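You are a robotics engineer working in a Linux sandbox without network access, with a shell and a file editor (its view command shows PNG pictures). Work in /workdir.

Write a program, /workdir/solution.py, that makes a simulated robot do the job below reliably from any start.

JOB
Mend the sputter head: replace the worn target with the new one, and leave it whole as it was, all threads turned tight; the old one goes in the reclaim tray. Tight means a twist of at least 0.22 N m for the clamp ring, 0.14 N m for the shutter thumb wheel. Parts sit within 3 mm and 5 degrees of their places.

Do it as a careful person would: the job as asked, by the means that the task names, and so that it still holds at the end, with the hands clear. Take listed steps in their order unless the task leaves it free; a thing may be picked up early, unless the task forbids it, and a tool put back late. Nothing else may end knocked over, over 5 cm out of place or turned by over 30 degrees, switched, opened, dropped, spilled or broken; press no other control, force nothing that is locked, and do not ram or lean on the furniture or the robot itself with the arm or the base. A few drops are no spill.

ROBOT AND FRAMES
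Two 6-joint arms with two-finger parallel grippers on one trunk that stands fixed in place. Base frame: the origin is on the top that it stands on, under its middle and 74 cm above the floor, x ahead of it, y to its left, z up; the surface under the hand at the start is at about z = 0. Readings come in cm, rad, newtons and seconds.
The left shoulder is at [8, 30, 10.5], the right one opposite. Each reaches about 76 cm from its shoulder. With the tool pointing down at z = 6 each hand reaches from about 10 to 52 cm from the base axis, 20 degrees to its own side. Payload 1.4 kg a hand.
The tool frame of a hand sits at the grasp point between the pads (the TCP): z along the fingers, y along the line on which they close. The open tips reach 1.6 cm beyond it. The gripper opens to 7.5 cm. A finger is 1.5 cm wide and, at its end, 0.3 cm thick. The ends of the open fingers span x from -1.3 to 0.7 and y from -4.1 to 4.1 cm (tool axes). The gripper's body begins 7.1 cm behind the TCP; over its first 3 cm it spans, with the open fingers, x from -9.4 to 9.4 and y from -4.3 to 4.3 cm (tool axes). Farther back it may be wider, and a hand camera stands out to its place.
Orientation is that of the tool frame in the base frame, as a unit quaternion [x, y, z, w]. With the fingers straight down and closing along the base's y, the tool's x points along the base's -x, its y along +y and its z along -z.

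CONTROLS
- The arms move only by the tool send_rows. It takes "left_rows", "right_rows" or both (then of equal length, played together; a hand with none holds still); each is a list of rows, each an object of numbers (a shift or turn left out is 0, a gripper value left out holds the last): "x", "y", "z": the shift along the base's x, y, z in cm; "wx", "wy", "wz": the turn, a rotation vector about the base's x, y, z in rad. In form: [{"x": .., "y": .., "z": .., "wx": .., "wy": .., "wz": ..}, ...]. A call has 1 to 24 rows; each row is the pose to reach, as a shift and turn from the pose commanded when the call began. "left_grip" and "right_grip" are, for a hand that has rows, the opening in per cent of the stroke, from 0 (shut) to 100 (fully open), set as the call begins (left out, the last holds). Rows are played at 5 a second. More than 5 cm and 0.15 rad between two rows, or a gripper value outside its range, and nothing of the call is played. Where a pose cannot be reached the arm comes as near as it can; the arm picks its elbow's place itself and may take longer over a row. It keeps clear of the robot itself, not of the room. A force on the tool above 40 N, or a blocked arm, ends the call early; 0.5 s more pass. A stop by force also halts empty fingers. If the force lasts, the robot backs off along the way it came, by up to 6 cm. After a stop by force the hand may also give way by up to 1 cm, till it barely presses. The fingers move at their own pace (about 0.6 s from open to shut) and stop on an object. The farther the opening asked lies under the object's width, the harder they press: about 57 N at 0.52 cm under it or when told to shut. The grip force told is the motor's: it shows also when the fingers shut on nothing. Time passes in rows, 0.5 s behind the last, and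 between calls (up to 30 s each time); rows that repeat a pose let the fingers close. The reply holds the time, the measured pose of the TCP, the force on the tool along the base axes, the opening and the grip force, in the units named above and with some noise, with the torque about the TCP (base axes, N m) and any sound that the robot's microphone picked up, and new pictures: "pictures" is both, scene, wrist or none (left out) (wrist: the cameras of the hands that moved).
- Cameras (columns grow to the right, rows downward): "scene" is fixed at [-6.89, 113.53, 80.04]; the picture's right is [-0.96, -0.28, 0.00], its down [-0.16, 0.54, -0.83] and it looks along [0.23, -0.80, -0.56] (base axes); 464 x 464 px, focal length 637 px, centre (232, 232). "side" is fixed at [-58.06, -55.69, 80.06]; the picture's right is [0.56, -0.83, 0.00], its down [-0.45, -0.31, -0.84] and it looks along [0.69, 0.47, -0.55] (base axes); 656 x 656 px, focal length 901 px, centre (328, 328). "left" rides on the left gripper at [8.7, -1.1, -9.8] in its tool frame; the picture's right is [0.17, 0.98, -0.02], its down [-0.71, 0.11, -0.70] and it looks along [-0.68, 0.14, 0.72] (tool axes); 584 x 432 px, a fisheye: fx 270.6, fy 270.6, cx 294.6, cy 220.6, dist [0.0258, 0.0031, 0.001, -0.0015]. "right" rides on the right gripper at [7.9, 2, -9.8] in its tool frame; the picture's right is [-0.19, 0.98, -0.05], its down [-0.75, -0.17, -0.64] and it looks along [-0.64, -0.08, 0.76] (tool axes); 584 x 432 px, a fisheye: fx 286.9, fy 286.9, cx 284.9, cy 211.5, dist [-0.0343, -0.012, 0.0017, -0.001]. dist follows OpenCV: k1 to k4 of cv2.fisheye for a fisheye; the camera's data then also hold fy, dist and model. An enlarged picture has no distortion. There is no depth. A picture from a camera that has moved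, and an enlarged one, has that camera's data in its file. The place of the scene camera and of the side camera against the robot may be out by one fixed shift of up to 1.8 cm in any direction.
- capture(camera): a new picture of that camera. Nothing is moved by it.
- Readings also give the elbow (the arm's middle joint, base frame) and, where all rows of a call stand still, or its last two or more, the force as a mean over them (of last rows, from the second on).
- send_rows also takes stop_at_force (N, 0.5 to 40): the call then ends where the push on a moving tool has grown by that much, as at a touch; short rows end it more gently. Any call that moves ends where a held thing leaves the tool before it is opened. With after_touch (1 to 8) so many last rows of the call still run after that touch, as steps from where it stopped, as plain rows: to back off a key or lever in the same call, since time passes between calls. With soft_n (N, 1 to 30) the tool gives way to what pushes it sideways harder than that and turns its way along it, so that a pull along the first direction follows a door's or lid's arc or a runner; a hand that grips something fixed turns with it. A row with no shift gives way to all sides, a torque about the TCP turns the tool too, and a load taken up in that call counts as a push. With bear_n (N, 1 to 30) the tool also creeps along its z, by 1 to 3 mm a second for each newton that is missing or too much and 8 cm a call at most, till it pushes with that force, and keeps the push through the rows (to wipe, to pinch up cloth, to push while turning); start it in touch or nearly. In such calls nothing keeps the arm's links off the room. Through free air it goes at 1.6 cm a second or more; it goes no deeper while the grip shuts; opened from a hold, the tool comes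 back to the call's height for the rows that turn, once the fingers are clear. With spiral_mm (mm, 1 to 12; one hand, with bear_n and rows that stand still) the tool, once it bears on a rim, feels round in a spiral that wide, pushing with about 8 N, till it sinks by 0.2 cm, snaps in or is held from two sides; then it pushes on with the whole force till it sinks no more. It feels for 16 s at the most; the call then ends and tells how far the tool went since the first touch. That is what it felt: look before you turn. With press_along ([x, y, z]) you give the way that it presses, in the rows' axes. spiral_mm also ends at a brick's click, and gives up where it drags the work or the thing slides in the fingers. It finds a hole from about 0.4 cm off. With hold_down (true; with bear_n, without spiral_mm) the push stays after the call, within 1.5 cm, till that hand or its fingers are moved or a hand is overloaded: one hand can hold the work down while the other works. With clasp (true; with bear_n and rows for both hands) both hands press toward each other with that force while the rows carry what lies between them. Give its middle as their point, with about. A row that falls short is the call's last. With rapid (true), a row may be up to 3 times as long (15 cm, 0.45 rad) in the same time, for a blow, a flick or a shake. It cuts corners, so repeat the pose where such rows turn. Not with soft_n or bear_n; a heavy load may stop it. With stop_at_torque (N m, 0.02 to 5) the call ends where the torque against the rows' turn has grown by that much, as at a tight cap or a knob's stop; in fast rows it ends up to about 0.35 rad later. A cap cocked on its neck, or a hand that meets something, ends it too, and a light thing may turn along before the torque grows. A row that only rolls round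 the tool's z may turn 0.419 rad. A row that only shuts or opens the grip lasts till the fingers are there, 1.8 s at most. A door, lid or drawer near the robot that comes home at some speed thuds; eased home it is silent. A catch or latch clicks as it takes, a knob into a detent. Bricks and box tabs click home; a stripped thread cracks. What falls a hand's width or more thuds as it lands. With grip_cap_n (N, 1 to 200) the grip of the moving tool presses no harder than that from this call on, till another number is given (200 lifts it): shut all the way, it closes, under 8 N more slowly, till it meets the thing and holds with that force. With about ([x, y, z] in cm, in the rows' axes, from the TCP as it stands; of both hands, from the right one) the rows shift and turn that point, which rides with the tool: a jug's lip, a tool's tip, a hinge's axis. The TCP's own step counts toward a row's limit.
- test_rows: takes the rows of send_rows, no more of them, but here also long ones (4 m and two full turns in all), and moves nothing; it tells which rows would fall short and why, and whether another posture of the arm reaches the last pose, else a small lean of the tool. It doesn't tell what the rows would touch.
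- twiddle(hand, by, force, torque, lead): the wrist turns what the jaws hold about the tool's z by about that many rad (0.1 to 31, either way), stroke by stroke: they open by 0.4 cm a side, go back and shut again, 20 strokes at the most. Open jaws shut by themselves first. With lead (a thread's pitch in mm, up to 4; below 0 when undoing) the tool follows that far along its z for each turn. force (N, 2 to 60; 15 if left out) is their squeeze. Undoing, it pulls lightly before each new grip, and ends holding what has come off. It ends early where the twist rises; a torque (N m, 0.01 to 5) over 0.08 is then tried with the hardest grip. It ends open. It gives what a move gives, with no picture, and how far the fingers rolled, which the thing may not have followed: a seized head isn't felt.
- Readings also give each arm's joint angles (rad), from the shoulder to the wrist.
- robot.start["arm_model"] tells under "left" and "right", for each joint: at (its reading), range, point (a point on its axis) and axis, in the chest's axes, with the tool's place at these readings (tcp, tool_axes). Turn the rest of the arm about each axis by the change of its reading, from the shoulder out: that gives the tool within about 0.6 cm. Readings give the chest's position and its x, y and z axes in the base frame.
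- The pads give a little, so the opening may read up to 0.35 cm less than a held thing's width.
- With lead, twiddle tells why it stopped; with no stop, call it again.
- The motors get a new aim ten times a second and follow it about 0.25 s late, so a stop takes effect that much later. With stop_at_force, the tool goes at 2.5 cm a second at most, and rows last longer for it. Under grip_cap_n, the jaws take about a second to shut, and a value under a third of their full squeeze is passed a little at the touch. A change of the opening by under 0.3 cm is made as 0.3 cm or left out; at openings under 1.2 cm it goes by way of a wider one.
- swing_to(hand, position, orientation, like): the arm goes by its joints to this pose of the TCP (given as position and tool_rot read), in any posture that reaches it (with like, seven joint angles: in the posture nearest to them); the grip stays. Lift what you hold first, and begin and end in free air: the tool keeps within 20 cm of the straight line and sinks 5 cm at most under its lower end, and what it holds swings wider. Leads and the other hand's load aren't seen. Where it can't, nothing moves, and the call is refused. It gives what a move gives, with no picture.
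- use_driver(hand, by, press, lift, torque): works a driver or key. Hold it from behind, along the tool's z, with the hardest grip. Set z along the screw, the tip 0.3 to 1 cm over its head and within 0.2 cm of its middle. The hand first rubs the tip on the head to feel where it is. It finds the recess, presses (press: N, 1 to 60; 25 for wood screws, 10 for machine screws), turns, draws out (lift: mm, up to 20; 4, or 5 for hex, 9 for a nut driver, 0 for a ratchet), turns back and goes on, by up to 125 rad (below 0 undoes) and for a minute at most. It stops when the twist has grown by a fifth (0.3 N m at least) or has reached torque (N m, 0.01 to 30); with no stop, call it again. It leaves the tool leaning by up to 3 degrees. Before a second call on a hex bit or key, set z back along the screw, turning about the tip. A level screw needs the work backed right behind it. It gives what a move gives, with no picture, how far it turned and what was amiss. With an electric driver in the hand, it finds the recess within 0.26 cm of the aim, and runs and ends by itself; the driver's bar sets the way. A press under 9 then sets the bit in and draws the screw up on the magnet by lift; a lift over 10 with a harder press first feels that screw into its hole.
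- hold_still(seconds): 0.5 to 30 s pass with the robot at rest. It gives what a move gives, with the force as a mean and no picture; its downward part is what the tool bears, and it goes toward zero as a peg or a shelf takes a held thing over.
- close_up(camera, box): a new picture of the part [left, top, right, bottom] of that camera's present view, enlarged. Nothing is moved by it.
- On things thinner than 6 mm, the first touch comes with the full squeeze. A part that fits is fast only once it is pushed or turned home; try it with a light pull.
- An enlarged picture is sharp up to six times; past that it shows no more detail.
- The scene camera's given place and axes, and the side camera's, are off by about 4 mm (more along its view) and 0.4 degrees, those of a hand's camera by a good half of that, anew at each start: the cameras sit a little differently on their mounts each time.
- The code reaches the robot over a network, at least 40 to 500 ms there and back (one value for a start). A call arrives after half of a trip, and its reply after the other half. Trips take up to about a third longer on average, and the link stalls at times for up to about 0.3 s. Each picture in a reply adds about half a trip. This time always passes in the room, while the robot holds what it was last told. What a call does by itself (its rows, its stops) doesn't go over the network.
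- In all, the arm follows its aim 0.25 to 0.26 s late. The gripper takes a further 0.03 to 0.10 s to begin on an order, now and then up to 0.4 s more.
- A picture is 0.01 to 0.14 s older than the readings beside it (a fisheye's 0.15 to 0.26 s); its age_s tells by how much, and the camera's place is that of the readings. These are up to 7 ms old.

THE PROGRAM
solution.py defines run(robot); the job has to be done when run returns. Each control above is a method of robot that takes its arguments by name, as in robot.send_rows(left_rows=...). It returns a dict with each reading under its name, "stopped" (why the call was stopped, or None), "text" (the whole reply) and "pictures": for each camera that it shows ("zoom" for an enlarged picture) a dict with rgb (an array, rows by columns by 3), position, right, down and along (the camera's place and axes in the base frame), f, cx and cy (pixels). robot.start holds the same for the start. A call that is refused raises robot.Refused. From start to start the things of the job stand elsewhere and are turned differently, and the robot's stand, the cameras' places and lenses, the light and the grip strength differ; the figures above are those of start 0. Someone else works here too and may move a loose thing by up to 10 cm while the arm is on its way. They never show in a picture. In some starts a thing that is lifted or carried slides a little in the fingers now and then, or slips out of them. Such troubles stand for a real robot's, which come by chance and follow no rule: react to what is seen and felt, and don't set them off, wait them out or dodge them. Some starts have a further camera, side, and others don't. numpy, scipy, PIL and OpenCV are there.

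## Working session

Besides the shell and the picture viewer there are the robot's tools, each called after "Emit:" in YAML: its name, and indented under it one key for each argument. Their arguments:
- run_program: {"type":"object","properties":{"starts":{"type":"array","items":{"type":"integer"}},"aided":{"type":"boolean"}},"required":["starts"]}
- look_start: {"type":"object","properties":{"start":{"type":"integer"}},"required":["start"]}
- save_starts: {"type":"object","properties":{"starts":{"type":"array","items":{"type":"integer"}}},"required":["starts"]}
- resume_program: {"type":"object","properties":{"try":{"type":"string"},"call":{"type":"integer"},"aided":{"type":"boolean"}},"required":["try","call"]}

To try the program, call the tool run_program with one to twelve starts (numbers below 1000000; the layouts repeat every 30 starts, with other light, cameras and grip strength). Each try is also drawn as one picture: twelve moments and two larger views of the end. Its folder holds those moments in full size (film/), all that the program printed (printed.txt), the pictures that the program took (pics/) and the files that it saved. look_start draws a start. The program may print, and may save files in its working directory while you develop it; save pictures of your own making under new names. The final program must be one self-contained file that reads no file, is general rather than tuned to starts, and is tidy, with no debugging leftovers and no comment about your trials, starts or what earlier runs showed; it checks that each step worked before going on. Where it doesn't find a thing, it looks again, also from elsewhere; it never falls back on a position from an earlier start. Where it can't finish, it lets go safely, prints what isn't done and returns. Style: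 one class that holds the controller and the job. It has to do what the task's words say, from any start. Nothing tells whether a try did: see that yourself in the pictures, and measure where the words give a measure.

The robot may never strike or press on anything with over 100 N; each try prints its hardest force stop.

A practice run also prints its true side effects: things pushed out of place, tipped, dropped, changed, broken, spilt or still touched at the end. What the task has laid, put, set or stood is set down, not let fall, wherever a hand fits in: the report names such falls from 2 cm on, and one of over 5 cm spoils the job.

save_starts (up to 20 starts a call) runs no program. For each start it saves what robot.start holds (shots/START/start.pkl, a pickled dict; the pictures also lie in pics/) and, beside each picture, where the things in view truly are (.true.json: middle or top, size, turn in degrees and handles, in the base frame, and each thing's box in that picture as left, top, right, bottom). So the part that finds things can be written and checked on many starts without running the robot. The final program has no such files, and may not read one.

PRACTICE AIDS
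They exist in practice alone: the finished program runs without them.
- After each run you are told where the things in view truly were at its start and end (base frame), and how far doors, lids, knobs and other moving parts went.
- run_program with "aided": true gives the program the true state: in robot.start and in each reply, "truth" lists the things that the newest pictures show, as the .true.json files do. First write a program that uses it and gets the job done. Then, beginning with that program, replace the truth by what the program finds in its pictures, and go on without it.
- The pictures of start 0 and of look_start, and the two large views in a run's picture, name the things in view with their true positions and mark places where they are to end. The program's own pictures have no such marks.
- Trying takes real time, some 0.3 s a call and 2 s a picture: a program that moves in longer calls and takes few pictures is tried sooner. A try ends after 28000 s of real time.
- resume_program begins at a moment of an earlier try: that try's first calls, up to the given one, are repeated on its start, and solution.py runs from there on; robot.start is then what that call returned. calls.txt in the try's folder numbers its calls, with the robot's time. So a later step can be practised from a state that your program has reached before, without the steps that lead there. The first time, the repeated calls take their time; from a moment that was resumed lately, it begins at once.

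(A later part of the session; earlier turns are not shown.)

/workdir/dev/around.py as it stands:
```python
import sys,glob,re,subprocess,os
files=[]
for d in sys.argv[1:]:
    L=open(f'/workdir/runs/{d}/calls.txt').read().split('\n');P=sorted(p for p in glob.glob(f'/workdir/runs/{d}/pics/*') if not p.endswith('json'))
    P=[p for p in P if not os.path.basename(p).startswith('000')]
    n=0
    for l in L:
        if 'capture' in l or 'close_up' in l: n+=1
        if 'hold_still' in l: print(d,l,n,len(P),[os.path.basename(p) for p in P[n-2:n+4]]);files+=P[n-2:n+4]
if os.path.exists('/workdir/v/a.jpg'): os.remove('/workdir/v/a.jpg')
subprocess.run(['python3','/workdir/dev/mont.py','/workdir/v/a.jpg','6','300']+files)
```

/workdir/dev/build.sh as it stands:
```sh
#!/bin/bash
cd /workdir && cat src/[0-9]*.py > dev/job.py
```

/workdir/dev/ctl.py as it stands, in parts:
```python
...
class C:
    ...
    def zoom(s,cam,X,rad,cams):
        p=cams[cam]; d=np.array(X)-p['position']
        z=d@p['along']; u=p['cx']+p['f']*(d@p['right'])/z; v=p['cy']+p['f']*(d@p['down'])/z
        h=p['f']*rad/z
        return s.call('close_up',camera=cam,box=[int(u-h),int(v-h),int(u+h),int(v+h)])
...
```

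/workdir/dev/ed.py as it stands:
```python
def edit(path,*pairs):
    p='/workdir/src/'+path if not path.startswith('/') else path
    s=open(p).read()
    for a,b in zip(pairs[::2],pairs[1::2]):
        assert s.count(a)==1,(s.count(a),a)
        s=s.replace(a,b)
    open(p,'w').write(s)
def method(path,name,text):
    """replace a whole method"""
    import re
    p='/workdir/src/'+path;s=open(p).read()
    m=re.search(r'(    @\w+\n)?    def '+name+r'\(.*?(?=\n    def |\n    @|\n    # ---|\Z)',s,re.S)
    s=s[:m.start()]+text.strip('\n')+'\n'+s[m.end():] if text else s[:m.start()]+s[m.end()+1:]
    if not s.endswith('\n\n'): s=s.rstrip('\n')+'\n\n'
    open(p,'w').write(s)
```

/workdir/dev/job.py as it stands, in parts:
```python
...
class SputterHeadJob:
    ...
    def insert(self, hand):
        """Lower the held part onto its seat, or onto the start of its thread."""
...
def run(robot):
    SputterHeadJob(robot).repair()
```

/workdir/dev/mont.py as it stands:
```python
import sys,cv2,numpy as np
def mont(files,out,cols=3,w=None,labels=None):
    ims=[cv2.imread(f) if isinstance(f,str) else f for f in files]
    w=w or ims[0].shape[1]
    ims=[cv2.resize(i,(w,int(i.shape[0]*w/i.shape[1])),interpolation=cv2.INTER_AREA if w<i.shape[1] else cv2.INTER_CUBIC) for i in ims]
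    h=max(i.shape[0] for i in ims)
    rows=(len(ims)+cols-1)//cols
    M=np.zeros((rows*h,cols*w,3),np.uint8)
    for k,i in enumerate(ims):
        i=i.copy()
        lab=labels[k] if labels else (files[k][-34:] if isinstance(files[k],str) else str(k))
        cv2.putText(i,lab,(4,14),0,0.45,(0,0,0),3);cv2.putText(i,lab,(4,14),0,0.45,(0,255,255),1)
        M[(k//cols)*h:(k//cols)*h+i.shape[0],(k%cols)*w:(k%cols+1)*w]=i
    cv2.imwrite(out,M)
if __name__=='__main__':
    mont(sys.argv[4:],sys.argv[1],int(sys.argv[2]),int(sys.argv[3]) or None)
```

View /workdir/v/a.jpg

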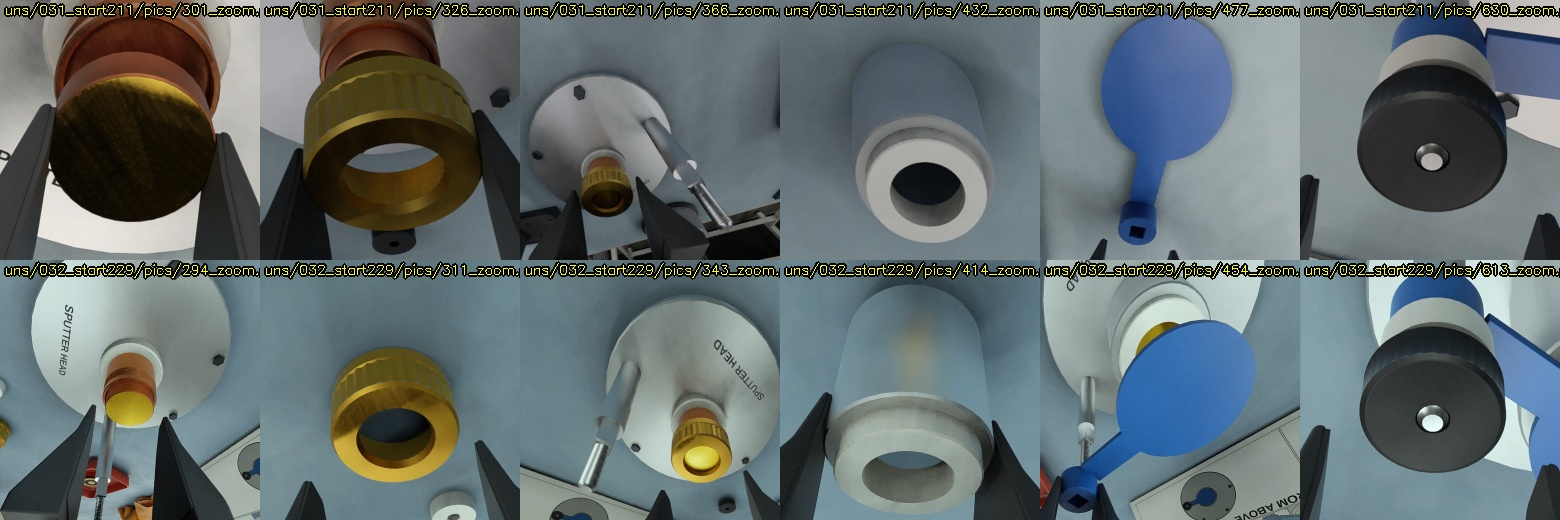

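Emit:
run_program:
  starts: [234,235,236,237,238,239,4513,27381,90211,314158,602227,871316]

```text
start 234: the program ran to its end; ended at 917 s after 514 calls; force stops 0; side effects: none; picture: runs/033_start234/film.png
truly, at the start (base frame, cm): head flange middle [26.3, 14.1, 6.1], turned -67.0 degrees; new target middle [30.7, 44.8, 1.1], turned 124.0 degrees; aperture ring middle [26.3, 14.1, 7.2], turned -67.0 degrees; shutter middle [27.3, 11.9, 9.2], turned -67.0 degrees; friction collar middle [28.8, 8.3, 10.6], turned -67.0 degrees; cathode shield middle [26.3, 14.1, 4.1], turned -67.0 degrees; shutter thumb wheel middle [28.8, 8.3, 11.8], turned -67.0 degrees; spu scrap top [19.6, -9.0, 0.0], turned -85.0 degrees; orange duster middle [38.4, -20.1, 1.7], its own corners [[37.5, -18.1, -0.2], [37.0, -29.0, -0.1], [33.5, -13.7, 0.8], [41.4, -10.0, -0.3]], 18% lying open; leaflet middle [48.1, 10.6, 11.9], turned -94.0 degrees; spares board middle [33.9, 47.6, 0.0], turned -84.0 degrees; reclaim tray middle [19.6, -9.0, 0.8], turned -85.0 degrees; jar lid middle [66.8, 2.0, 7.8], turned 11.0 degrees; sample jar middle [66.8, 2.0, 3.9], turned 11.0 degrees; code reader book-in key middle [78.7, 20.7, 2.6], slid to -0.0 (shut 0.0, open 0.3)
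truly, at the end (base frame, cm): head flange middle [26.4, 14.1, 6.1], turned -67.0 degrees; new target middle [26.3, 14.2, 5.2], turned 38.0 degrees; aperture ring middle [26.4, 14.1, 7.2], turned -60.0 degrees; shutter middle [27.3, 12.0, 9.2], turned -68.0 degrees; friction collar middle [28.8, 8.3, 10.6], turned 110.0 degrees; cathode shield middle [26.4, 14.1, 4.1], turned -60.0 degrees; shutter thumb wheel middle [28.8, 8.3, 11.8], turned -66.0 degrees; worn target middle [19.7, -8.9, 0.7], turned -81.0 degrees; spu scrap top [19.6, -9.0, 0.0], turned -85.0 degrees; spares board middle [33.9, 47.6, 0.0], turned -84.0 degrees; orange duster middle [38.4, -20.1, 1.7], its own corners [[37.5, -18.1, -0.2], [37.0, -29.0, -0.1], [33.5, -13.7, 0.8], [41.4, -10.0, -0.3]], 18% lying open; reclaim tray middle [19.6, -9.0, 0.8], turned -85.0 degrees; leaflet middle [48.1, 10.6, 11.9], turned -94.0 degrees
truly, parts that move: code reader book-in key slides from 0 (shut) to 3 (open) mm: -0 at the start, -0 to -0 on the way, -0 at the end
The head is whole and tight with its new target; the old one is in the tray.

start 235: the program ran to its end; ended at 966 s after 530 calls; force stops 0; side effects: none; picture: runs/033_start235/film.png
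truly, at the start (base frame, cm): head flange middle [27.7, 16.8, 6.0], turned -132.0 degrees; new target middle [26.0, 37.6, 1.1], turned 60.0 degrees; aperture ring middle [27.7, 16.8, 7.0], turned -132.0 degrees; shutter middle [26.2, 15.1, 8.9], turned -132.0 degrees; friction collar middle [23.6, 12.3, 10.3], turned -132.0 degrees; cathode shield middle [27.7, 16.8, 4.0], turned -132.0 degrees; shutter thumb wheel middle [23.6, 12.2, 11.4], turned -132.0 degrees; spu scrap top [18.8, -14.5, 0.1], turned -123.0 degrees; orange duster middle [43.9, -26.4, 1.8], its own corners [[42.7, -24.5, -0.2], [43.5, -35.4, 0.0], [38.2, -20.7, 0.8], [45.7, -16.0, -0.2]], 18% lying open; leaflet middle [51.7, 16.4, 12.9], turned -96.0 degrees; spares board middle [24.0, 40.8, 0.1], turned -86.0 degrees; reclaim tray middle [18.8, -14.5, 0.8], turned -123.0 degrees; code reader book-in key middle [79.0, 18.9, 2.6], slid to -0.0 (shut 0.0, open 0.3); jar lid middle [71.3, 1.1, 8.1], turned 19.0 degrees; sample jar middle [71.3, 1.1, 4.1], turned 19.0 degrees
truly, at the end (base frame, cm): head flange middle [27.7, 16.8, 6.0], turned -132.0 degrees; new target middle [27.7, 16.8, 5.1], turned -2.0 degrees; aperture ring middle [27.7, 16.8, 7.0], turned -122.0 degrees; shutter middle [26.1, 15.1, 8.9], turned -132.0 degrees; friction collar middle [23.5, 12.2, 10.3], turned -88.0 degrees; clamp ring middle [27.7, 16.8, 5.0], turned 3.0 degrees; cathode shield middle [27.7, 16.8, 4.0], turned -122.0 degrees; shutter thumb wheel middle [23.6, 12.2, 11.4], turned -121.0 degrees; worn target middle [18.6, -14.5, 0.7], turned -175.0 degrees; spu scrap top [18.8, -14.5, 0.1], turned -123.0 degrees; spares board middle [24.0, 40.8, 0.1], turned -86.0 degrees; orange duster middle [43.9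, -26.4, 1.8], its own corners [[42.7, -24.5, -0.2], [43.5, -35.4, 0.0], [38.2, -20.7, 0.8], [45.7, -16.0, -0.2]], 18% lying open; reclaim tray middle [18.8, -14.5, 0.8], turned -123.0 degrees; leaflet middle [51.7, 16.4, 12.9], turned -96.0 degrees
truly, parts that move: code reader book-in key slides from 0 (shut) to 3 (open) mm: -0 at the start, -0 to -0 on the way, -0 at the end
The head is whole and tight with its new target; the old one is in the tray.

start 236: the program ran to its end; ended at 996 s after 545 calls; force stops 0; side effects: none; picture: runs/033_start236/film.png
truly, at the start (base frame, cm): head flange middle [16.1, 2.2, 5.6], turned -85.0 degrees; new target middle [15.3, 29.0, 0.2], turned 10.0 degrees; aperture ring middle [16.1, 2.2, 6.5], turned -85.0 degrees; shutter middle [16.3, 0.0, 8.4], turned -85.0 degrees; friction collar middle [16.6, -3.6, 9.6], turned -85.0 degrees; cathode shield middle [16.1, 2.2, 3.7], turned -85.0 degrees; shutter thumb wheel middle [16.6, -3.6, 10.7], turned -85.0 degrees; spu scrap top [28.8, -12.0, 0.0], turned -59.0 degrees; orange duster middle [51.2, -25.8, 1.7], its own corners [[49.6, -24.2, -0.3], [53.0, -34.6, -0.1], [44.3, -21.6, 0.8], [50.3, -15.3, -0.3]], 18% lying open; leaflet middle [43.2, 19.7, 12.9], turned -78.0 degrees; spares board middle [19.5, 40.3, 0.0], turned -77.0 degrees; reclaim tray middle [28.8, -12.0, 0.8], turned -59.0 degrees; standards board middle [19.8, 44.1, -20.4], turned -77.0 degrees; fitted case middle [39.2, 52.5, -20.4], turned -78.0 degrees
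truly, at the end (base frame, cm): head flange middle [16.1, 2.1, 5.6], turned -85.0 degrees; new target middle [16.1, 2.2, 4.7], turned -12.0 degrees; aperture ring middle [16.1, 2.1, 6.5], turned -91.0 degrees; shutter middle [16.3, 0.0, 8.4], turned -86.0 degrees; friction collar middle [16.5, -3.6, 9.6], turned -29.0 degrees; cathode shield middle [16.1, 2.1, 3.7], turned -91.0 degrees; shutter thumb wheel middle [16.6, -3.7, 10.7], turned -25.0 degrees; worn target middle [28.8, -11.2, 0.6], turned -70.0 degrees; spu scrap top [28.8, -12.0, 0.0], turned -59.0 degrees; spares board middle [19.5, 40.3, 0.0], turned -77.0 degrees; leaflet middle [43.2, 19.7, 12.9], turned -78.0 degrees; reclaim tray middle [28.8, -12.0, 0.8], turned -59.0 degrees; orange duster middle [51.2, -25.8, 1.7], its own corners [[49.6, -24.2, -0.3], [53.0, -34.6, -0.1], [44.3, -21.6, 0.8], [50.3, -15.3, -0.3]], 18% lying open; standards board middle [19.8, 44.1, -20.4], turned -77.0 degrees
Setback: the friction collar isn't where it was.
The head is whole and tight with its new target; the old one is in the tray.

start 237: the program ran to its end; ended at 841 s after 522 calls; force stops 0; side effects: none; picture: runs/033_start237/film.png
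truly, at the start (base frame, cm): head flange middle [26.1, 6.5, 5.5], turned -97.0 degrees; new target middle [27.6, 37.5, 0.6], turned 159.0 degrees; aperture ring middle [26.1, 6.5, 6.5], turned -97.0 degrees; shutter middle [25.8, 4.2, 8.5], turned -97.0 degrees; friction collar middle [25.3, 0.4, 9.8], turned -97.0 degrees; cathode shield middle [26.1, 6.5, 3.5], turned -97.0 degrees; shutter thumb wheel middle [25.3, 0.3, 11.0], turned -97.0 degrees; spu scrap top [24.0, -13.3, -0.4], turned -63.0 degrees; orange duster middle [37.0, -30.4, 1.3], its own corners [[36.1, -28.3, -0.7], [35.2, -39.2, -0.5], [32.3, -23.8, 0.3], [40.3, -20.3, -0.7]], 18% lying open; spares board middle [27.9, 39.5, -0.4], turned -101.0 degrees; leaflet middle [50.1, 11.3, 11.5], turned -94.0 degrees; reclaim tray middle [24.0, -13.3, 0.4], turned -63.0 degrees; jar lid middle [74.5, -8.7, 7.2], turned -12.0 degrees; sample jar middle [74.5, -8.7, 3.4], turned -12.0 degrees; code reader book-in key middle [78.5, 9.2, 2.1], slid to -0.0 (shut 0.0, open 0.3)
truly, at the end (base frame, cm): head flange middle [26.1, 6.5, 5.5], turned -97.0 degrees; new target middle [26.0, 6.5, 4.6], turned 112.0 degrees; aperture ring middle [26.1, 6.4, 6.5], turned -89.0 degrees; shutter middle [25.8, 4.2, 8.5], turned -98.0 degrees; friction collar middle [25.2, 0.3, 9.8], turned -96.0 degrees; clamp ring middle [26.1, 6.5, 4.5], turned -5.0 degrees; cathode shield middle [26.1, 6.5, 3.5], turned -89.0 degrees; shutter thumb wheel middle [25.3, 0.3, 11.0], turned -8.0 degrees; worn target middle [23.9, -13.3, 0.2], turned -140.0 degrees; spu scrap top [24.0, -13.3, -0.4], turned -63.0 degrees; spares board middle [27.9, 39.5, -0.4], turned -101.0 degrees; orange duster middle [37.0, -30.4, 1.3],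 its own corners [[36.1, -28.3, -0.7], [35.2, -39.2, -0.5], [32.3, -23.8, 0.3], [40.3, -20.3, -0.7]], 18% lying open; reclaim tray middle [24.0, -13.3, 0.4], turned -63.0 degrees; leaflet middle [50.1, 11.3, 11.5], turned -94.0 degrees
truly, parts that move: code reader book-in key slides from 0 (shut) to 3 (open) mm: -0 at the start, -0 to -0 on the way, -0 at the end
Setback: stopped in row 9 (left hand): the held thing left the tool; the commanded pose is now the measured one.
The head is whole and tight with its new target; the old one is in the tray.

start 238: the program ran to its end; ended at 933 s after 533 calls; force stops 0; side effects: none; picture: runs/033_start238/film.png
truly, at the start (base frame, cm): head flange middle [23.4, -8.2, 6.0], turned -31.0 degrees; new target middle [15.3, 17.1, 1.4], turned -12.0 degrees; aperture ring middle [23.4, -8.2, 7.0], turned -31.0 degrees; shutter middle [25.3, -9.4, 8.8], turned -31.0 degrees; friction collar middle [28.4, -11.2, 10.1], turned -31.0 degrees; cathode shield middle [23.4, -8.2, 4.1], turned -31.0 degrees; shutter thumb wheel middle [28.5, -11.3, 11.2], turned -31.0 degrees; spu scrap top [29.6, -45.7, 0.3], turned -70.0 degrees; reclaim tray middle [29.6, -45.7, 1.2], turned -70.0 degrees; leaflet middle [45.2, -9.9, 13.1], turned -84.0 degrees; spares board middle [18.7, 13.5, 0.3], turned -106.0 degrees; orange duster middle [46.5, -52.4, 2.0], its own corners [[45.1, -50.7, 0.1], [47.2, -61.4, 0.2], [40.2, -47.4, 1.1], [47.0, -41.9, 0.0]], 18% lying open; sample jar middle [69.6, -23.7, 4.7], turned 21.0 degrees; code reader cord middle [83.2, 31.8, 6.9]
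truly, at the end (base frame, cm): head flange middle [23.4, -8.3, 6.0], turned -31.0 degrees; new target middle [23.4, -8.3, 5.1], turned -31.0 degrees; aperture ring middle [23.4, -8.3, 7.0], turned -5.0 degrees; shutter middle [25.3, -9.4, 8.8], turned -31.0 degrees; friction collar middle [28.4, -11.4, 10.1], turned -37.0 degrees; cathode shield middle [23.4, -8.3, 4.1], turned -5.0 degrees; shutter thumb wheel middle [28.5, -11.3, 11.2], turned 7.0 degrees; worn target middle [29.2, -45.6, 1.0], turned -115.0 degrees; spu scrap top [29.6, -45.7, 0.3], turned -70.0 degrees; reclaim tray middle [29.6, -45.7, 1.2], turned -70.0 degrees; spares board middle [18.7, 13.5, 0.3], turned -106.0 degrees; orange duster middle [46.5, -52.4, 2.0], its own corners [[45.1, -50.7, 0.1], [47.2, -61.4, 0.2], [40.2, -47.4, 1.1], [47.0, -41.9, 0.0]], 18% lying open; leaflet middle [45.2, -9.9, 13.1], turned -84.0 degrees
The head is whole and tight with its new target; the old one is in the tray.

start 239: the program ran to its end; ended at 847 s after 533 calls; force stops 0; side effects: none; picture: runs/033_start239/film.png
truly, at the start (base frame, cm): head flange middle [23.9, 12.6, 5.9], turned -120.0 degrees; new target middle [36.8, 45.4, 0.4], turned 32.0 degrees; aperture ring middle [23.9, 12.6, 7.0], turned -120.0 degrees; shutter middle [22.7, 10.5, 9.0], turned -120.0 degrees; friction collar middle [20.7, 7.0, 10.5], turned -120.0 degrees; cathode shield middle [23.9, 12.6, 3.8], turned -120.0 degrees; shutter thumb wheel middle [20.7, 6.9, 11.7], turned -120.0 degrees; spu scrap top [16.4, -15.2, -0.4], turned -130.0 degrees; orange duster middle [39.2, -26.8, 1.3], its own corners [[38.3, -24.8, -0.7], [37.6, -35.7, -0.5], [34.4, -20.4, 0.4], [42.3,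 -16.7, -0.7]], 18% lying open; spares board middle [29.4, 45.9, -0.4], turned 128.0 degrees; leaflet middle [47.8, 8.2, 11.5], turned -84.0 degrees; reclaim tray middle [16.4, -15.2, 0.4], turned -130.0 degrees; jar lid middle [71.0, -10.7, 7.6], turned -19.0 degrees; sample jar middle [71.0, -10.7, 3.6], turned -19.0 degrees
truly, at the end (base frame, cm): 
Setback: the shutter isn't where it was.
The head is whole and tight with its new target; the old one is in the tray.

start 4513: the program ran to its end; ended at 1001 s after 706 calls; force stops 0; side effects: none; picture: runs/033_start4513/film.png
truly, at the start (base frame, cm): head flange middle [14.8, 0.5, 5.9], turned -166.0 degrees; new target middle [21.6, 32.5, 1.3], turned 92.0 degrees; aperture ring middle [14.8, 0.5, 6.9], turned -166.0 degrees; shutter middle [12.7, 0.0, 8.8], turned -166.0 degrees; friction collar middle [9.2, -0.9, 10.1], turned -166.0 degrees; cathode shield middle [14.8, 0.5, 4.0], turned -166.0 degrees; shutter thumb wheel middle [9.1, -0.9, 11.2], turned -166.0 degrees; spu scrap top [21.5, -18.2, 0.3], turned -94.0 degrees; orange duster middle [44.0, -29.2, 2.1], its own corners [[42.8, -27.3, 0.1], [43.7, -38.2, 0.2], [38.3, -23.5, 1.1], [45.6, -18.7, 0.0]], 18% lying open; spares board middle [24.6, 34.8, 0.3], turned -120.0 degrees; reclaim tray middle [21.5, -18.2, 1.1], turned -94.0 degrees; leaflet middle [46.6, 4.3, 12.8], turned -103.0 degrees; code reader book-in key middle [78.6, 16.5, 2.9], slid to -0.0 (shut 0.0, open 0.3); jar lid middle [72.6, -2.3, 8.3], turned -2.0 degrees; sample jar middle [72.6, -2.3, 4.3], turned -2.0 degrees
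truly, at the end (base frame, cm): head flange middle [14.8, 0.5, 5.9], turned -166.0 degrees; new target middle [14.9, 0.5, 5.1], turned -32.0 degrees; aperture ring middle [14.8, 0.5, 6.9], turned -43.0 degrees; shutter middle [12.7, -0.1, 8.8], turned -167.0 degrees; friction collar middle [9.1, -0.9, 10.0], turned -129.0 degrees; cathode shield middle [14.8, 0.5, 4.0], turned -45.0 degrees; shutter thumb wheel middle [9.1, -0.9, 11.2], turned 159.0 degrees; worn target middle [21.5, -17.8, 0.9], turned -161.0 degrees; spu scrap top [21.5, -18.2, 0.3], turned -94.0 degrees; spares board middle [24.6, 34.8, 0.3], turned -120.0 degrees; reclaim tray middle [21.5, -18.2, 1.1], turned -94.0 degrees; orange duster middle [44.0, -29.2, 2.1], its own corners [[42.8, -27.3, 0.1], [43.7, -38.2, 0.2], [38.3, -23.5, 1.1], [45.6, -18.7, 0.0]], 18% lying open; leaflet middle [46.6, 4.3, 12.8], turned -103.0 degrees
truly, parts that move: code reader book-in key slides from 0 (shut) to 3 (open) mm: -0 at the start, -0 to -0 on the way, -0 at the end
The head is whole and tight with its new target; the old one is in the tray.

start 27381: the program ran to its end; ended at 878 s after 519 calls; force stops 0; side effects: none; picture: runs/033_start27381/film.png
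truly, at the start (base frame, cm): head flange middle [22.9, 12.0, 6.2], turned -37.0 degrees; new target middle [11.4, 41.6, 0.7], turned -160.0 degrees; aperture ring middle [22.9, 12.0, 7.3], turned -37.0 degrees; shutter middle [24.9, 10.6, 9.4], turned -37.0 degrees; friction collar middle [28.1, 8.2, 10.8], turned -37.0 degrees; cathode shield middle [22.9, 12.0, 4.1], turned -37.0 degrees; shutter thumb wheel middle [28.1, 8.1, 12.0], turned -37.0 degrees; spu scrap top [31.4, -5.3, 0.0], turned -109.0 degrees; leaflet middle [43.5, 23.9, 12.4], turned -80.0 degrees; orange duster middle [49.7, -20.2, 1.7], its own corners [[48.2, -18.6, -0.3], [51.2, -29.1, -0.1], [43.0, -15.8, 0.8], [49.3, -9.7, -0.3]], 18% lying open; spares board middle [17.9, 43.7, 0.0], turned -94.0 degrees; reclaim tray middle [31.4, -5.3, 0.8], turned -109.0 degrees; jar lid middle [70.7, 12.1, 8.7], turned 1.0 degrees
truly, at the end (base frame, cm): head flange middle [22.9, 12.0, 6.2], turned -37.0 degrees; aperture ring middle [22.9, 12.0, 7.3], turned -35.0 degrees; shutter middle [24.9, 10.6, 9.4], turned -37.0 degrees; friction collar middle [28.1, 8.1, 10.8], turned -36.0 degrees; cathode shield middle [22.9, 12.0, 4.1], turned -35.0 degrees; shutter thumb wheel middle [28.1, 8.1, 12.0], turned 119.0 degrees; worn target middle [31.4, -5.1, 0.7], turned -45.0 degrees; spu scrap top [31.4, -5.3, 0.0], turned -109.0 degrees; spares board middle [18.0, 43.7, 0.0], turned -94.0 degrees; leaflet middle [43.5, 23.9, 12.4], turned -80.0 degrees; orange duster middle [49.7, -20.2, 1.7], its own corners [[48.2, -18.6, -0.3], [51.2, -29.1, -0.1], [43.0, -15.8, 0.8], [49.3, -9.7, -0.3]], 18% lying open; reclaim tray middle [31.4, -5.3, 0.8], turned -109.0 degrees
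The head is whole and tight with its new target; the old one is in the tray.

start 90211: the program ran to its end; ended at 908 s after 583 calls; force stops 0; side effects: none; picture: runs/033_start90211/film.png
truly, at the start (base frame, cm): head flange middle [15.7, 9.9, 5.9], turned -57.0 degrees; new target middle [9.5, 44.2, 0.7], turned 138.0 degrees; aperture ring middle [15.7, 9.9, 6.9], turned -57.0 degrees; shutter middle [17.0, 7.8, 8.9], turned -57.0 degrees; friction collar middle [19.2, 4.5, 10.3], turned -57.0 degrees; cathode shield middle [15.7, 9.9, 3.8], turned -57.0 degrees; shutter thumb wheel middle [19.2, 4.5, 11.5], turned -57.0 degrees; spu scrap top [21.7, -13.5, -0.3], turned -63.0 degrees; leaflet middle [36.9, 31.2, 12.3], turned -70.0 degrees; orange duster middle [50.0, -17.4, 1.4], its own corners [[48.4, -15.9, -0.6], [51.9, -26.2, -0.4], [43.1, -13.3, 0.5], [49.1, -6.9, -0.6]], 18% lying open; reclaim tray middle [21.7, -13.5, 0.5], turned -63.0 degrees; spares board middle [10.9, 44.5, -0.3], turned -115.0 degrees; jar lid middle [73.1, 18.2, 8.2], turned 59.0 degrees
truly, at the end (base frame, cm): head flange middle [15.7, 9.8, 5.9], turned -57.0 degrees; new target middle [15.8, 9.8, 4.9], turned -86.0 degrees; aperture ring middle [15.7, 9.8, 6.9], turned -9.0 degrees; shutter middle [17.1, 7.8, 9.0], turned -58.0 degrees; friction collar middle [19.2, 4.4, 10.3], turned -84.0 degrees; clamp ring middle [15.7, 9.8, 4.8], turned 16.0 degrees; cathode shield middle [15.7, 9.8, 3.8], turned -9.0 degrees; shutter thumb wheel middle [19.2, 4.5, 11.5], turned -13.0 degrees; worn target middle [21.8, -13.5, 0.4], turned -68.0 degrees; spu scrap top [21.7, -13.5, -0.3], turned -63.0 degrees; leaflet middle [36.9, 31.2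, 12.3], turned -70.0 degrees; spares board middle [10.9, 44.5, -0.3], turned -115.0 degrees; reclaim tray middle [21.7, -13.5, 0.5], turned -63.0 degrees; orange duster middle [50.0, -17.4, 1.4], its own corners [[48.4, -15.9, -0.6], [51.9, -26.2, -0.4], [43.1, -13.3, 0.5], [49.1, -6.9, -0.6]], 18% lying open; standards board middle [18.2, 52.3, -20.7], turned -77.0 degrees
Setback: the shield isn't where it was.
The head is whole and tight with its new target; the old one is in the tray.

start 314158: the program ran to its end; ended at 917 s after 542 calls; force stops 0; side effects: none; picture: runs/033_start314158/film.png
truly, at the start (base frame, cm): head flange middle [23.4, -8.2, 6.0], turned -31.0 degrees; new target middle [15.3, 17.1, 1.4], turned -12.0 degrees; aperture ring middle [23.4, -8.2, 7.0], turned -31.0 degrees; shutter middle [25.3, -9.4, 8.8], turned -31.0 degrees; friction collar middle [28.4, -11.2, 10.1], turned -31.0 degrees; cathode shield middle [23.4, -8.2, 4.1], turned -31.0 degrees; shutter thumb wheel middle [28.5, -11.3, 11.2], turned -31.0 degrees; spu scrap top [29.6, -45.7, 0.3], turned -70.0 degrees; reclaim tray middle [29.6, -45.7, 1.2], turned -70.0 degrees; leaflet middle [45.2, -9.9, 13.1], turned -84.0 degrees; spares board middle [18.7, 13.5, 0.3], turned -106.0 degrees; orange duster middle [46.5, -52.4, 2.0], its own corners [[45.1, -50.7, 0.1], [47.2, -61.4, 0.2], [40.2, -47.4, 1.1], [47.0, -41.9, 0.0]], 18% lying open; standards board middle [25.3, 20.9, -20.1], turned -88.0 degrees; jar lid middle [69.6, -23.7, 9.0], turned 21.0 degrees; sample jar middle [69.6, -23.7, 4.7], turned 21.0 degrees; code reader cord middle [83.2, 31.8, 6.9]
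truly, at the end (base frame, cm): head flange middle [23.4, -8.3, 6.0], turned -31.0 degrees; new target middle [23.3, -8.3, 5.1], turned -32.0 degrees; aperture ring middle [23.3, -8.2, 7.0], turned -29.0 degrees; shutter middle [25.3, -9.4, 8.8], turned -32.0 degrees; friction collar middle [28.4, -11.4, 10.1], turned -65.0 degrees; cathode shield middle [23.4, -8.3, 4.1], turned -31.0 degrees; shutter thumb wheel middle [28.4, -11.3, 11.2], turned -9.0 degrees; worn target middle [29.2, -45.8, 1.0], turned -116.0 degrees; spu scrap top [29.6, -45.7, 0.3], turned -70.0 degrees; reclaim tray middle [29.6, -45.7, 1.2], turned -70.0 degrees; spares board middle [18.7, 13.5, 0.3], turned -106.0 degrees; orange duster middle [46.5, -52.4, 2.0], its own corners [[45.1, -50.7, 0.1], [47.2, -61.4, 0.2], [40.2, -47.4, 1.1], [47.0, -41.9, 0.0]], 18% lying open; leaflet middle [45.2, -9.9, 13.1], turned -84.0 degrees; standards board middle [25.3, 20.9, -20.1], turned -88.0 degrees
Setback: the clamp ring isn't where it was.
The head is whole and tight with its new target; the old one is in the tray.

start 602227: the program ran to its end; ended at 781 s after 539 calls; force stops 0; side effects: none; picture: runs/033_start602227/film.png
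truly, at the start (base frame, cm): head flange middle [15.1, -13.8, 5.5], turned -150.0 degrees; new target middle [19.1, 18.7, 0.7], turned 39.0 degrees; aperture ring middle [15.1, -13.8, 6.5], turned -150.0 degrees; shutter middle [13.2, -15.0, 8.4], turned -150.0 degrees; friction collar middle [10.0, -16.8, 9.7], turned -150.0 degrees; cathode shield middle [15.1, -13.8, 3.5], turned -150.0 degrees; shutter thumb wheel middle [9.9, -16.9, 10.8], turned -150.0 degrees; spu scrap top [23.7, -39.7, -0.3], turned -87.0 degrees; reclaim tray middle [23.7, -39.7, 0.5], turned -87.0 degrees; orange duster middle [43.0, -45.3, 1.4], its own corners [[41.8, -43.5, -0.6], [43.2, -54.4, -0.4], [37.1, -39.9, 0.5], [44.2, -34.9, -0.6]], 18% lying open; spares board middle [19.3, 20.0, -0.3], turned -72.0 degrees; leaflet middle [43.3, -6.0, 12.1], turned -78.0 degrees; jar lid middle [68.5, -25.9, 7.7], turned -20.0 degrees; sample jar middle [68.5, -25.9, 3.7], turned -20.0 degrees
truly, at the end (base frame, cm): head flange middle [15.1, -13.8, 5.5], turned -150.0 degrees; new target middle [15.1, -13.8, 4.6], turned -28.0 degrees; aperture ring middle [15.1, -13.8, 6.5], turned -147.0 degrees; shutter middle [13.2, -15.0, 8.4], turned -151.0 degrees; friction collar middle [9.9, -16.8, 9.7], turned -157.0 degrees; cathode shield middle [15.1, -13.8, 3.5], turned -149.0 degrees; shutter thumb wheel middle [9.9, -16.9, 10.8], turned -150.0 degrees; worn target middle [23.7, -39.9, 0.3], turned 111.0 degrees; spu scrap top [23.7, -39.7, -0.3], turned -87.0 degrees; reclaim tray middle [23.7, -39.7, 0.5], turned -87.0 degrees; spares board middle [19.3, 20.0, -0.3], turned -72.0 degrees; orange duster middle [43.0, -45.3, 1.4], its own corners [[41.8, -43.5, -0.6], [43.2,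 -54.4, -0.4], [37.1, -39.9, 0.5], [44.2, -34.9, -0.6]], 18% lying open; leaflet middle [43.3, -6.0, 12.1], turned -78.0 degrees
Setback: stopped in row 11 (right hand): the held thing left the tool; the commanded pose is now the measured one.
The head is whole and tight with its new target; the old one is in the tray.

start 871316: the program ran to its end; ended at 932 s after 540 calls; force stops 0; side effects: none; picture: runs/033_start871316/film.png
truly, at the start (base frame, cm): head flange middle [16.1, 2.2, 5.6], turned -85.0 degrees; new target middle [15.3, 29.0, 0.2], turned 10.0 degrees; aperture ring middle [16.1, 2.2, 6.5], turned -85.0 degrees; shutter middle [16.3, 0.0, 8.4], turned -85.0 degrees; friction collar middle [16.6, -3.6, 9.6], turned -85.0 degrees; cathode shield middle [16.1, 2.2, 3.7], turned -85.0 degrees; shutter thumb wheel middle [16.6, -3.6, 10.7], turned -85.0 degrees; spu scrap top [28.8, -12.0, 0.0], turned -59.0 degrees; orange duster middle [51.2, -25.8, 1.7], its own corners [[49.6, -24.2, -0.3], [53.0, -34.6, -0.1], [44.3, -21.6, 0.8], [50.3, -15.3, -0.3]], 18% lying open; leaflet middle [43.2, 19.7, 12.9], turned -78.0 degrees; spares board middle [19.5, 40.3, 0.0], turned -77.0 degrees; reclaim tray middle [28.8, -12.0, 0.8], turned -59.0 degrees
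truly, at the end (base frame, cm): head flange middle [16.1, 2.1, 5.6], turned -85.0 degrees; aperture ring middle [16.1, 2.2, 6.5], turned -90.0 degrees; shutter middle [16.4, 0.0, 8.4], turned -86.0 degrees; friction collar middle [16.6, -3.6, 9.6], turned -89.0 degrees; cathode shield middle [16.1, 2.1, 3.7], turned -91.0 degrees; shutter thumb wheel middle [16.6, -3.7, 10.7], turned -48.0 degrees; worn target middle [28.7, -11.1, 0.6], turned -70.0 degrees; spu scrap top [28.8, -12.0, 0.0], turned -59.0 degrees; spares board middle [19.5, 40.3, 0.0], turned -77.0 degrees; leaflet middle [43.2, 19.7, 12.9], turned -78.0 degrees; reclaim tray middle [28.8, -12.0, 0.8], turned -59.0 degrees; orange duster middle [51.2, -25.8, 1.7], its own corners [[49.6, -24.2, -0.3], [53.0, -34.6, -0.1], [44.3, -21.6, 0.8], [50.3, -15.3, -0.3]], 18% lying open
The head is whole and tight with its new target; the old one is in the tray.
```

View /workdir/runs/033_start239/film.png

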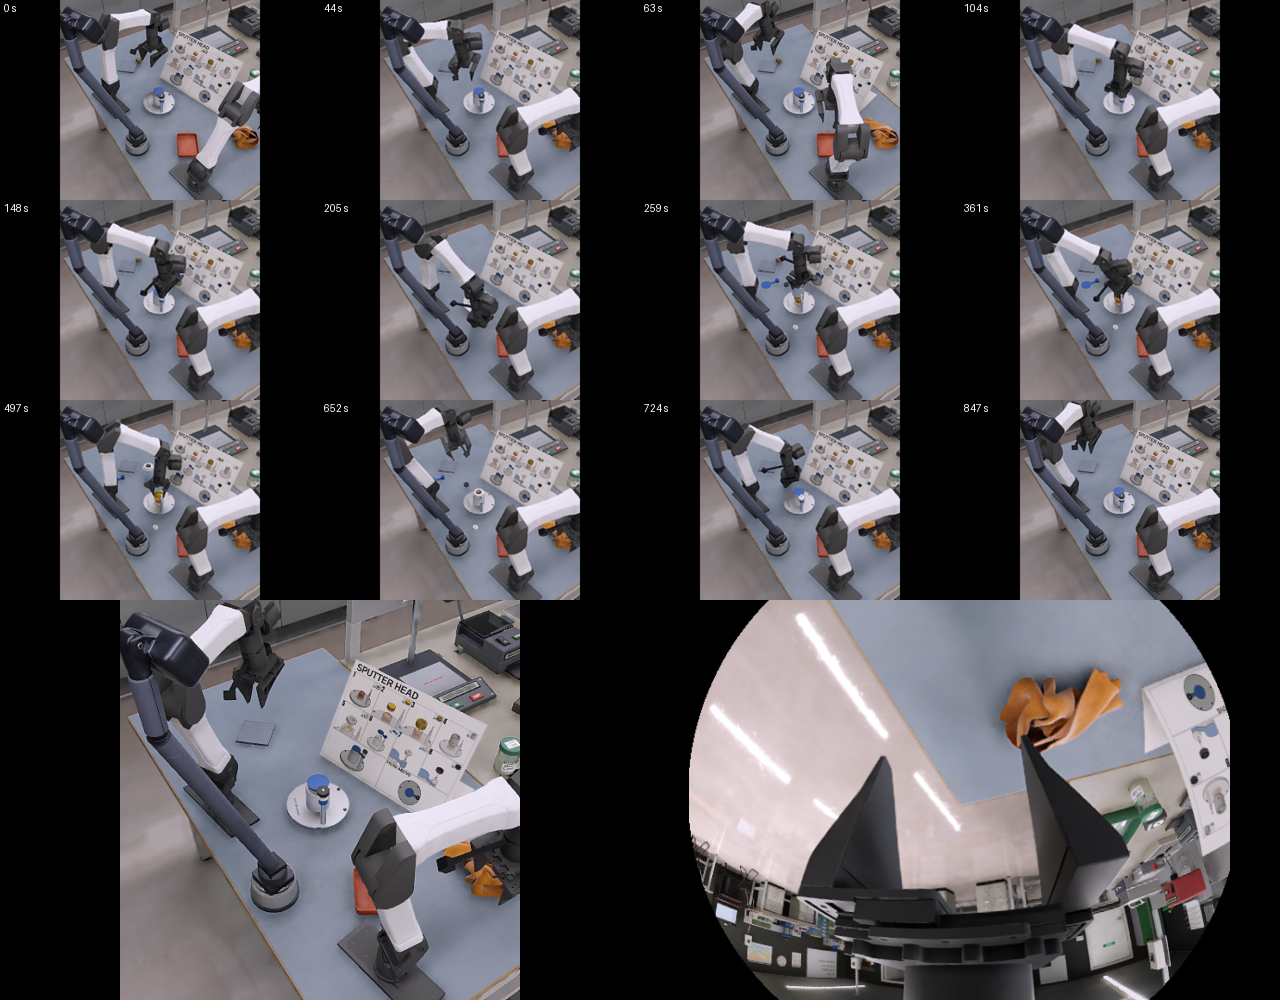

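```bash
cd /workdir && ls runs/033_start239/film; tail -4 runs/033_start239/calls.txt; python3 dev/around.py 033_start237 033_start602227; cp v/a.jpg v/b.jpg; python3 - <<'EOF'
import glob,os,subprocess
files=[]
for d in ('033_start239','033_start27381','033_start871316'):
    P=sorted(glob.glob(f'/workdir/runs/{d}/pics/*zoom.png'))
    n=len(P);files+=[P[int(n*f)] for f in (0.45,0.53,0.72)]+P[-2:]
os.remove('/workdir/v/a.jpg')
subprocess.run(['python3','/workdir/dev/mont.py','/workdir/v/a.jpg','5','260']+files)
EOF
```

```text
00_0s.png
01_44s.png
02_63s.png
03_104s.png
04_148s.png
05_205s.png
06_259s.png
07_361s.png
08_497s.png
09_652s.png
10_724s.png
11_847s.png
530 842.0 s send_rows
531 842.1 s close_up
532 842.8 s close_up
533 847.1 s send_rows
033_start237 131 237.6 s hold_still 38 114 ['144_zoom.png', '150_zoom.png', '163_zoom.png', '165_left.png', '166_zoom.png', '170_zoom.png']
033_start602227 155 260.0 s hold_still 47 121 ['169_zoom.png', '175_zoom.png', '188_zoom.png', '190_right.png', '191_zoom.png', '194_zoom.png']
```

View /workdir/v/a.jpg

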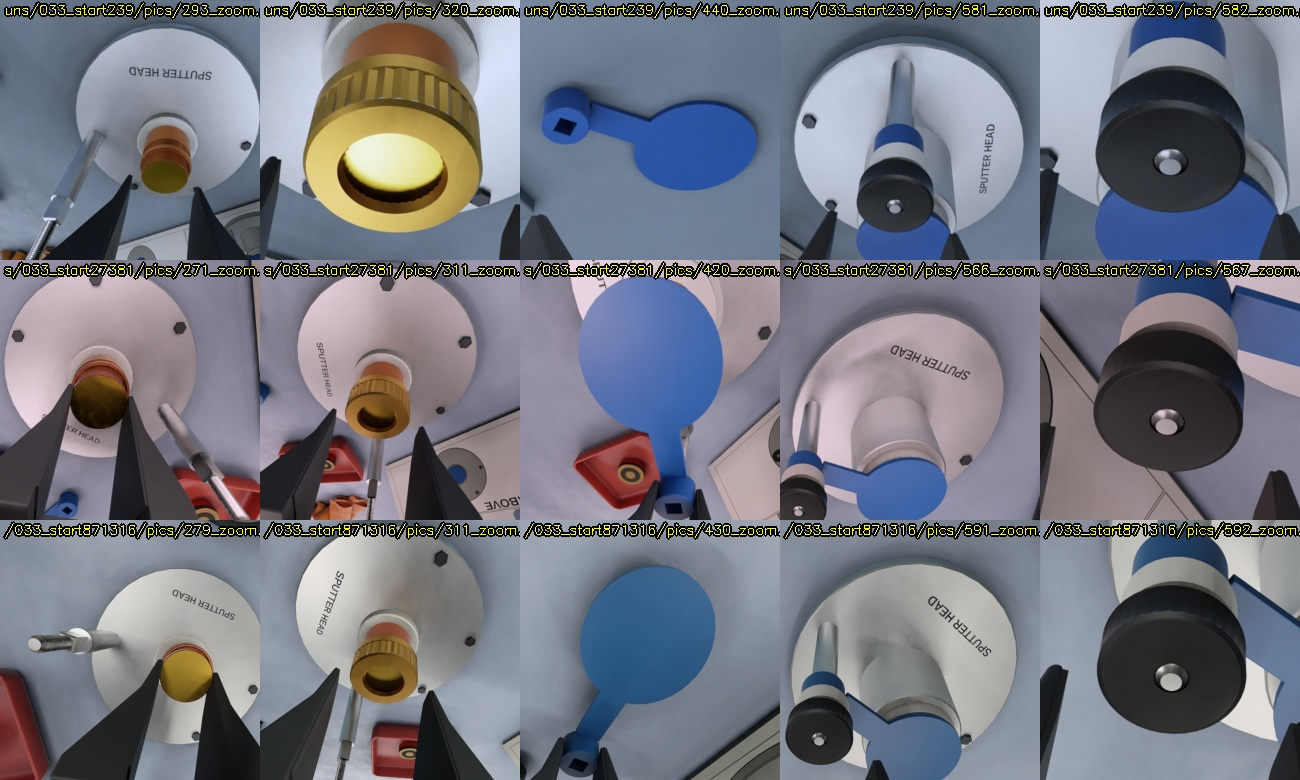

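View /workdir/v/b.jpg

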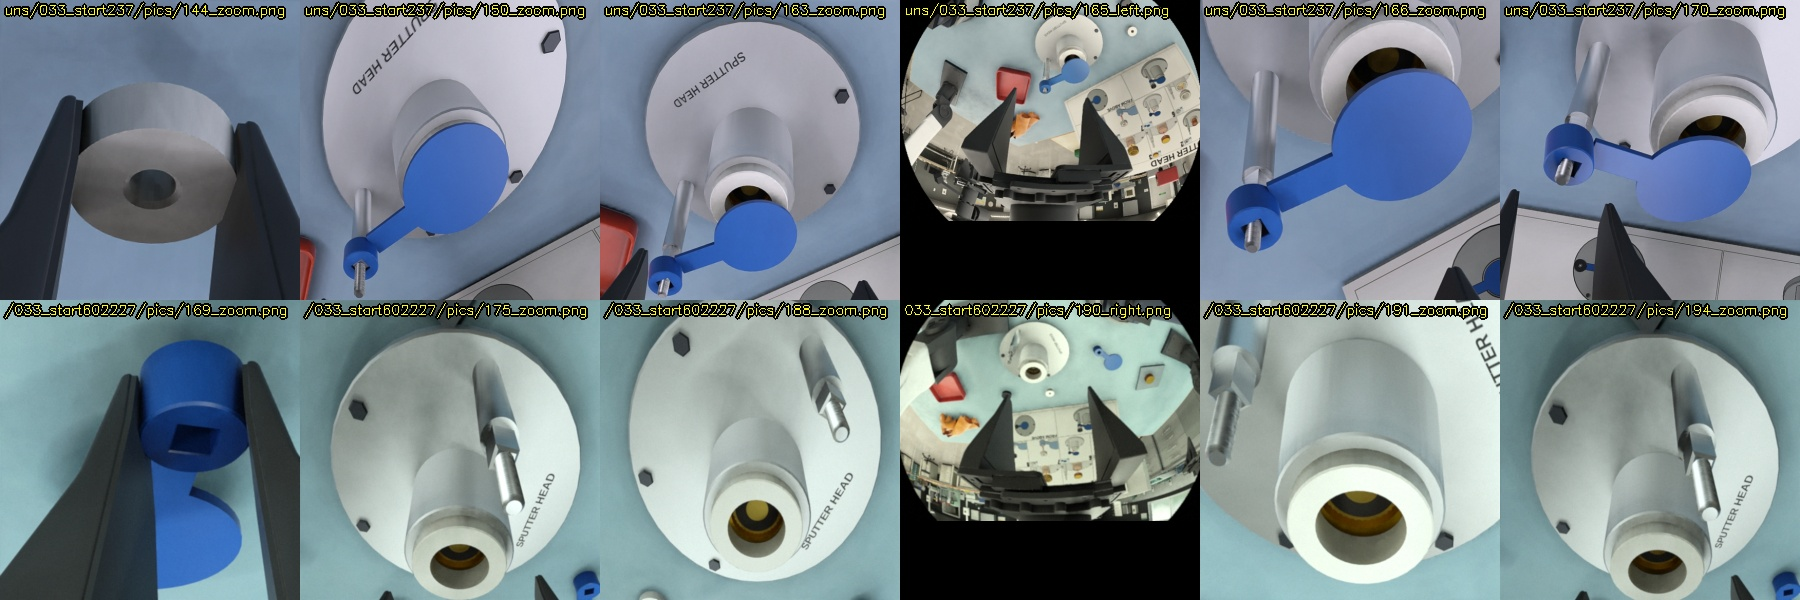

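```bash
cd /workdir && python3 - <<'EOF'
import glob,os,subprocess
P=sorted(glob.glob('/workdir/runs/033_start239/pics/*.png'))
L=[i for i,p in enumerate(P) if p.endswith('left.png') and 200<int(os.path.basename(p)[:3])<295]
files=[P[L[-1]-1],P[L[-1]]]
os.remove('/workdir/v/a.jpg')
subprocess.run(['python3','/workdir/dev/mont.py','/workdir/v/a.jpg','2','400']+files)
EOF
cmp solution.py runs/033_start239/solution.py && cmp solution.py runs/031_start210/solution.py && echo same
grep -nE 'open\(|pickle|truth|sys\.|os\.|imwrite|\.save|TODO|debug|trial|start [0-9]' solution.py; grep -nE '^(import|from|class) |print\(' solution.py
python3 - <<'EOF'
import ast,re
s=open('/workdir/solution.py').read();t=ast.parse(s)
names=[n.name for n in ast.walk(t) if isinstance(n,ast.FunctionDef)]+[x.id for n in t.body if isinstance(n,ast.Assign) for g in n.targets for x in ast.walk(g) if isinstance(x,ast.Name)]
print('unused:',[n for n in names if len(re.findall(r'\b'+n+r'\b',s))<2])
EOF
```

```text
same
7:from types import SimpleNamespace as Record
9:import cv2
10:import numpy as np
11:from scipy.ndimage import binary_fill_holes
12:from scipy.spatial import ConvexHull
13:from scipy.spatial.transform import Rotation
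179:class SputterHeadJob:
1718:                print(f"Setback: {trouble}.")
1734:            print("The head is whole and tight with its new target; the old one is in the tray.")
1737:            print(f"Stopped: {trouble}. Not done: {', '.join(left)}.")
1743:            print(f"The {self.hand} hand can't get clear: {trouble}.")
unused: ['__init__', 'on_level']
```

View /workdir/v/a.jpg

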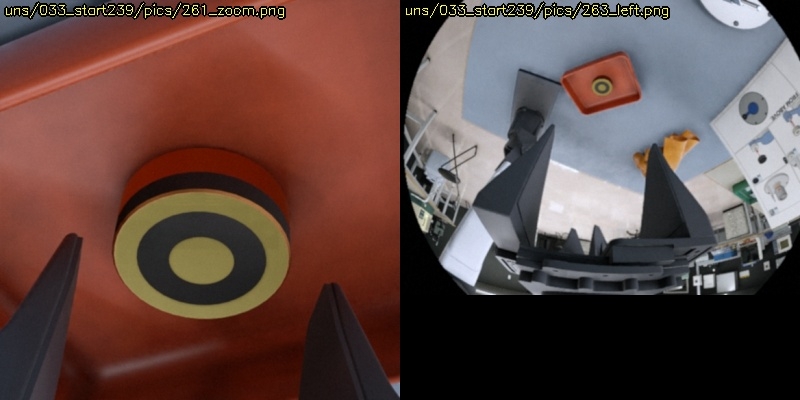

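```bash
cd /workdir && python3 - <<'EOF'
import sys; sys.path.insert(0,'/workdir/dev')
from ed import *
method('30_vision.py','on_level','')
EOF
bash dev/build.sh; cp dev/job.py solution.py; cp solution.py keep/v4.py; diff keep/v3.py solution.py; python3 -c "import solution"; rm -rf __pycache__
```

```text
383,394d382
<     def on_level(self, view, pixels, height):
<         """Where the rays through these pixels meet a level plane."""
<         flat = (np.asarray(pixels, float) - view.centre) / view.f
<         off = norm(flat, axis=-1, keepdims=True) + 1e-9
<         angle = np.arctan(off)
<         if view.dist is not None:
<             for _ in range(8):
<                 angle = off / self.bent(view, angle)
<         rays = np.concatenate([flat / off * np.sin(angle), np.cos(angle)], -1) @ view.pose[:3, :3].T
<         eye = view.pose[:3, 3]
<         return eye + rays * (height - eye[2]) / np.minimum(rays[..., 2:], -1e-3)
< 
```

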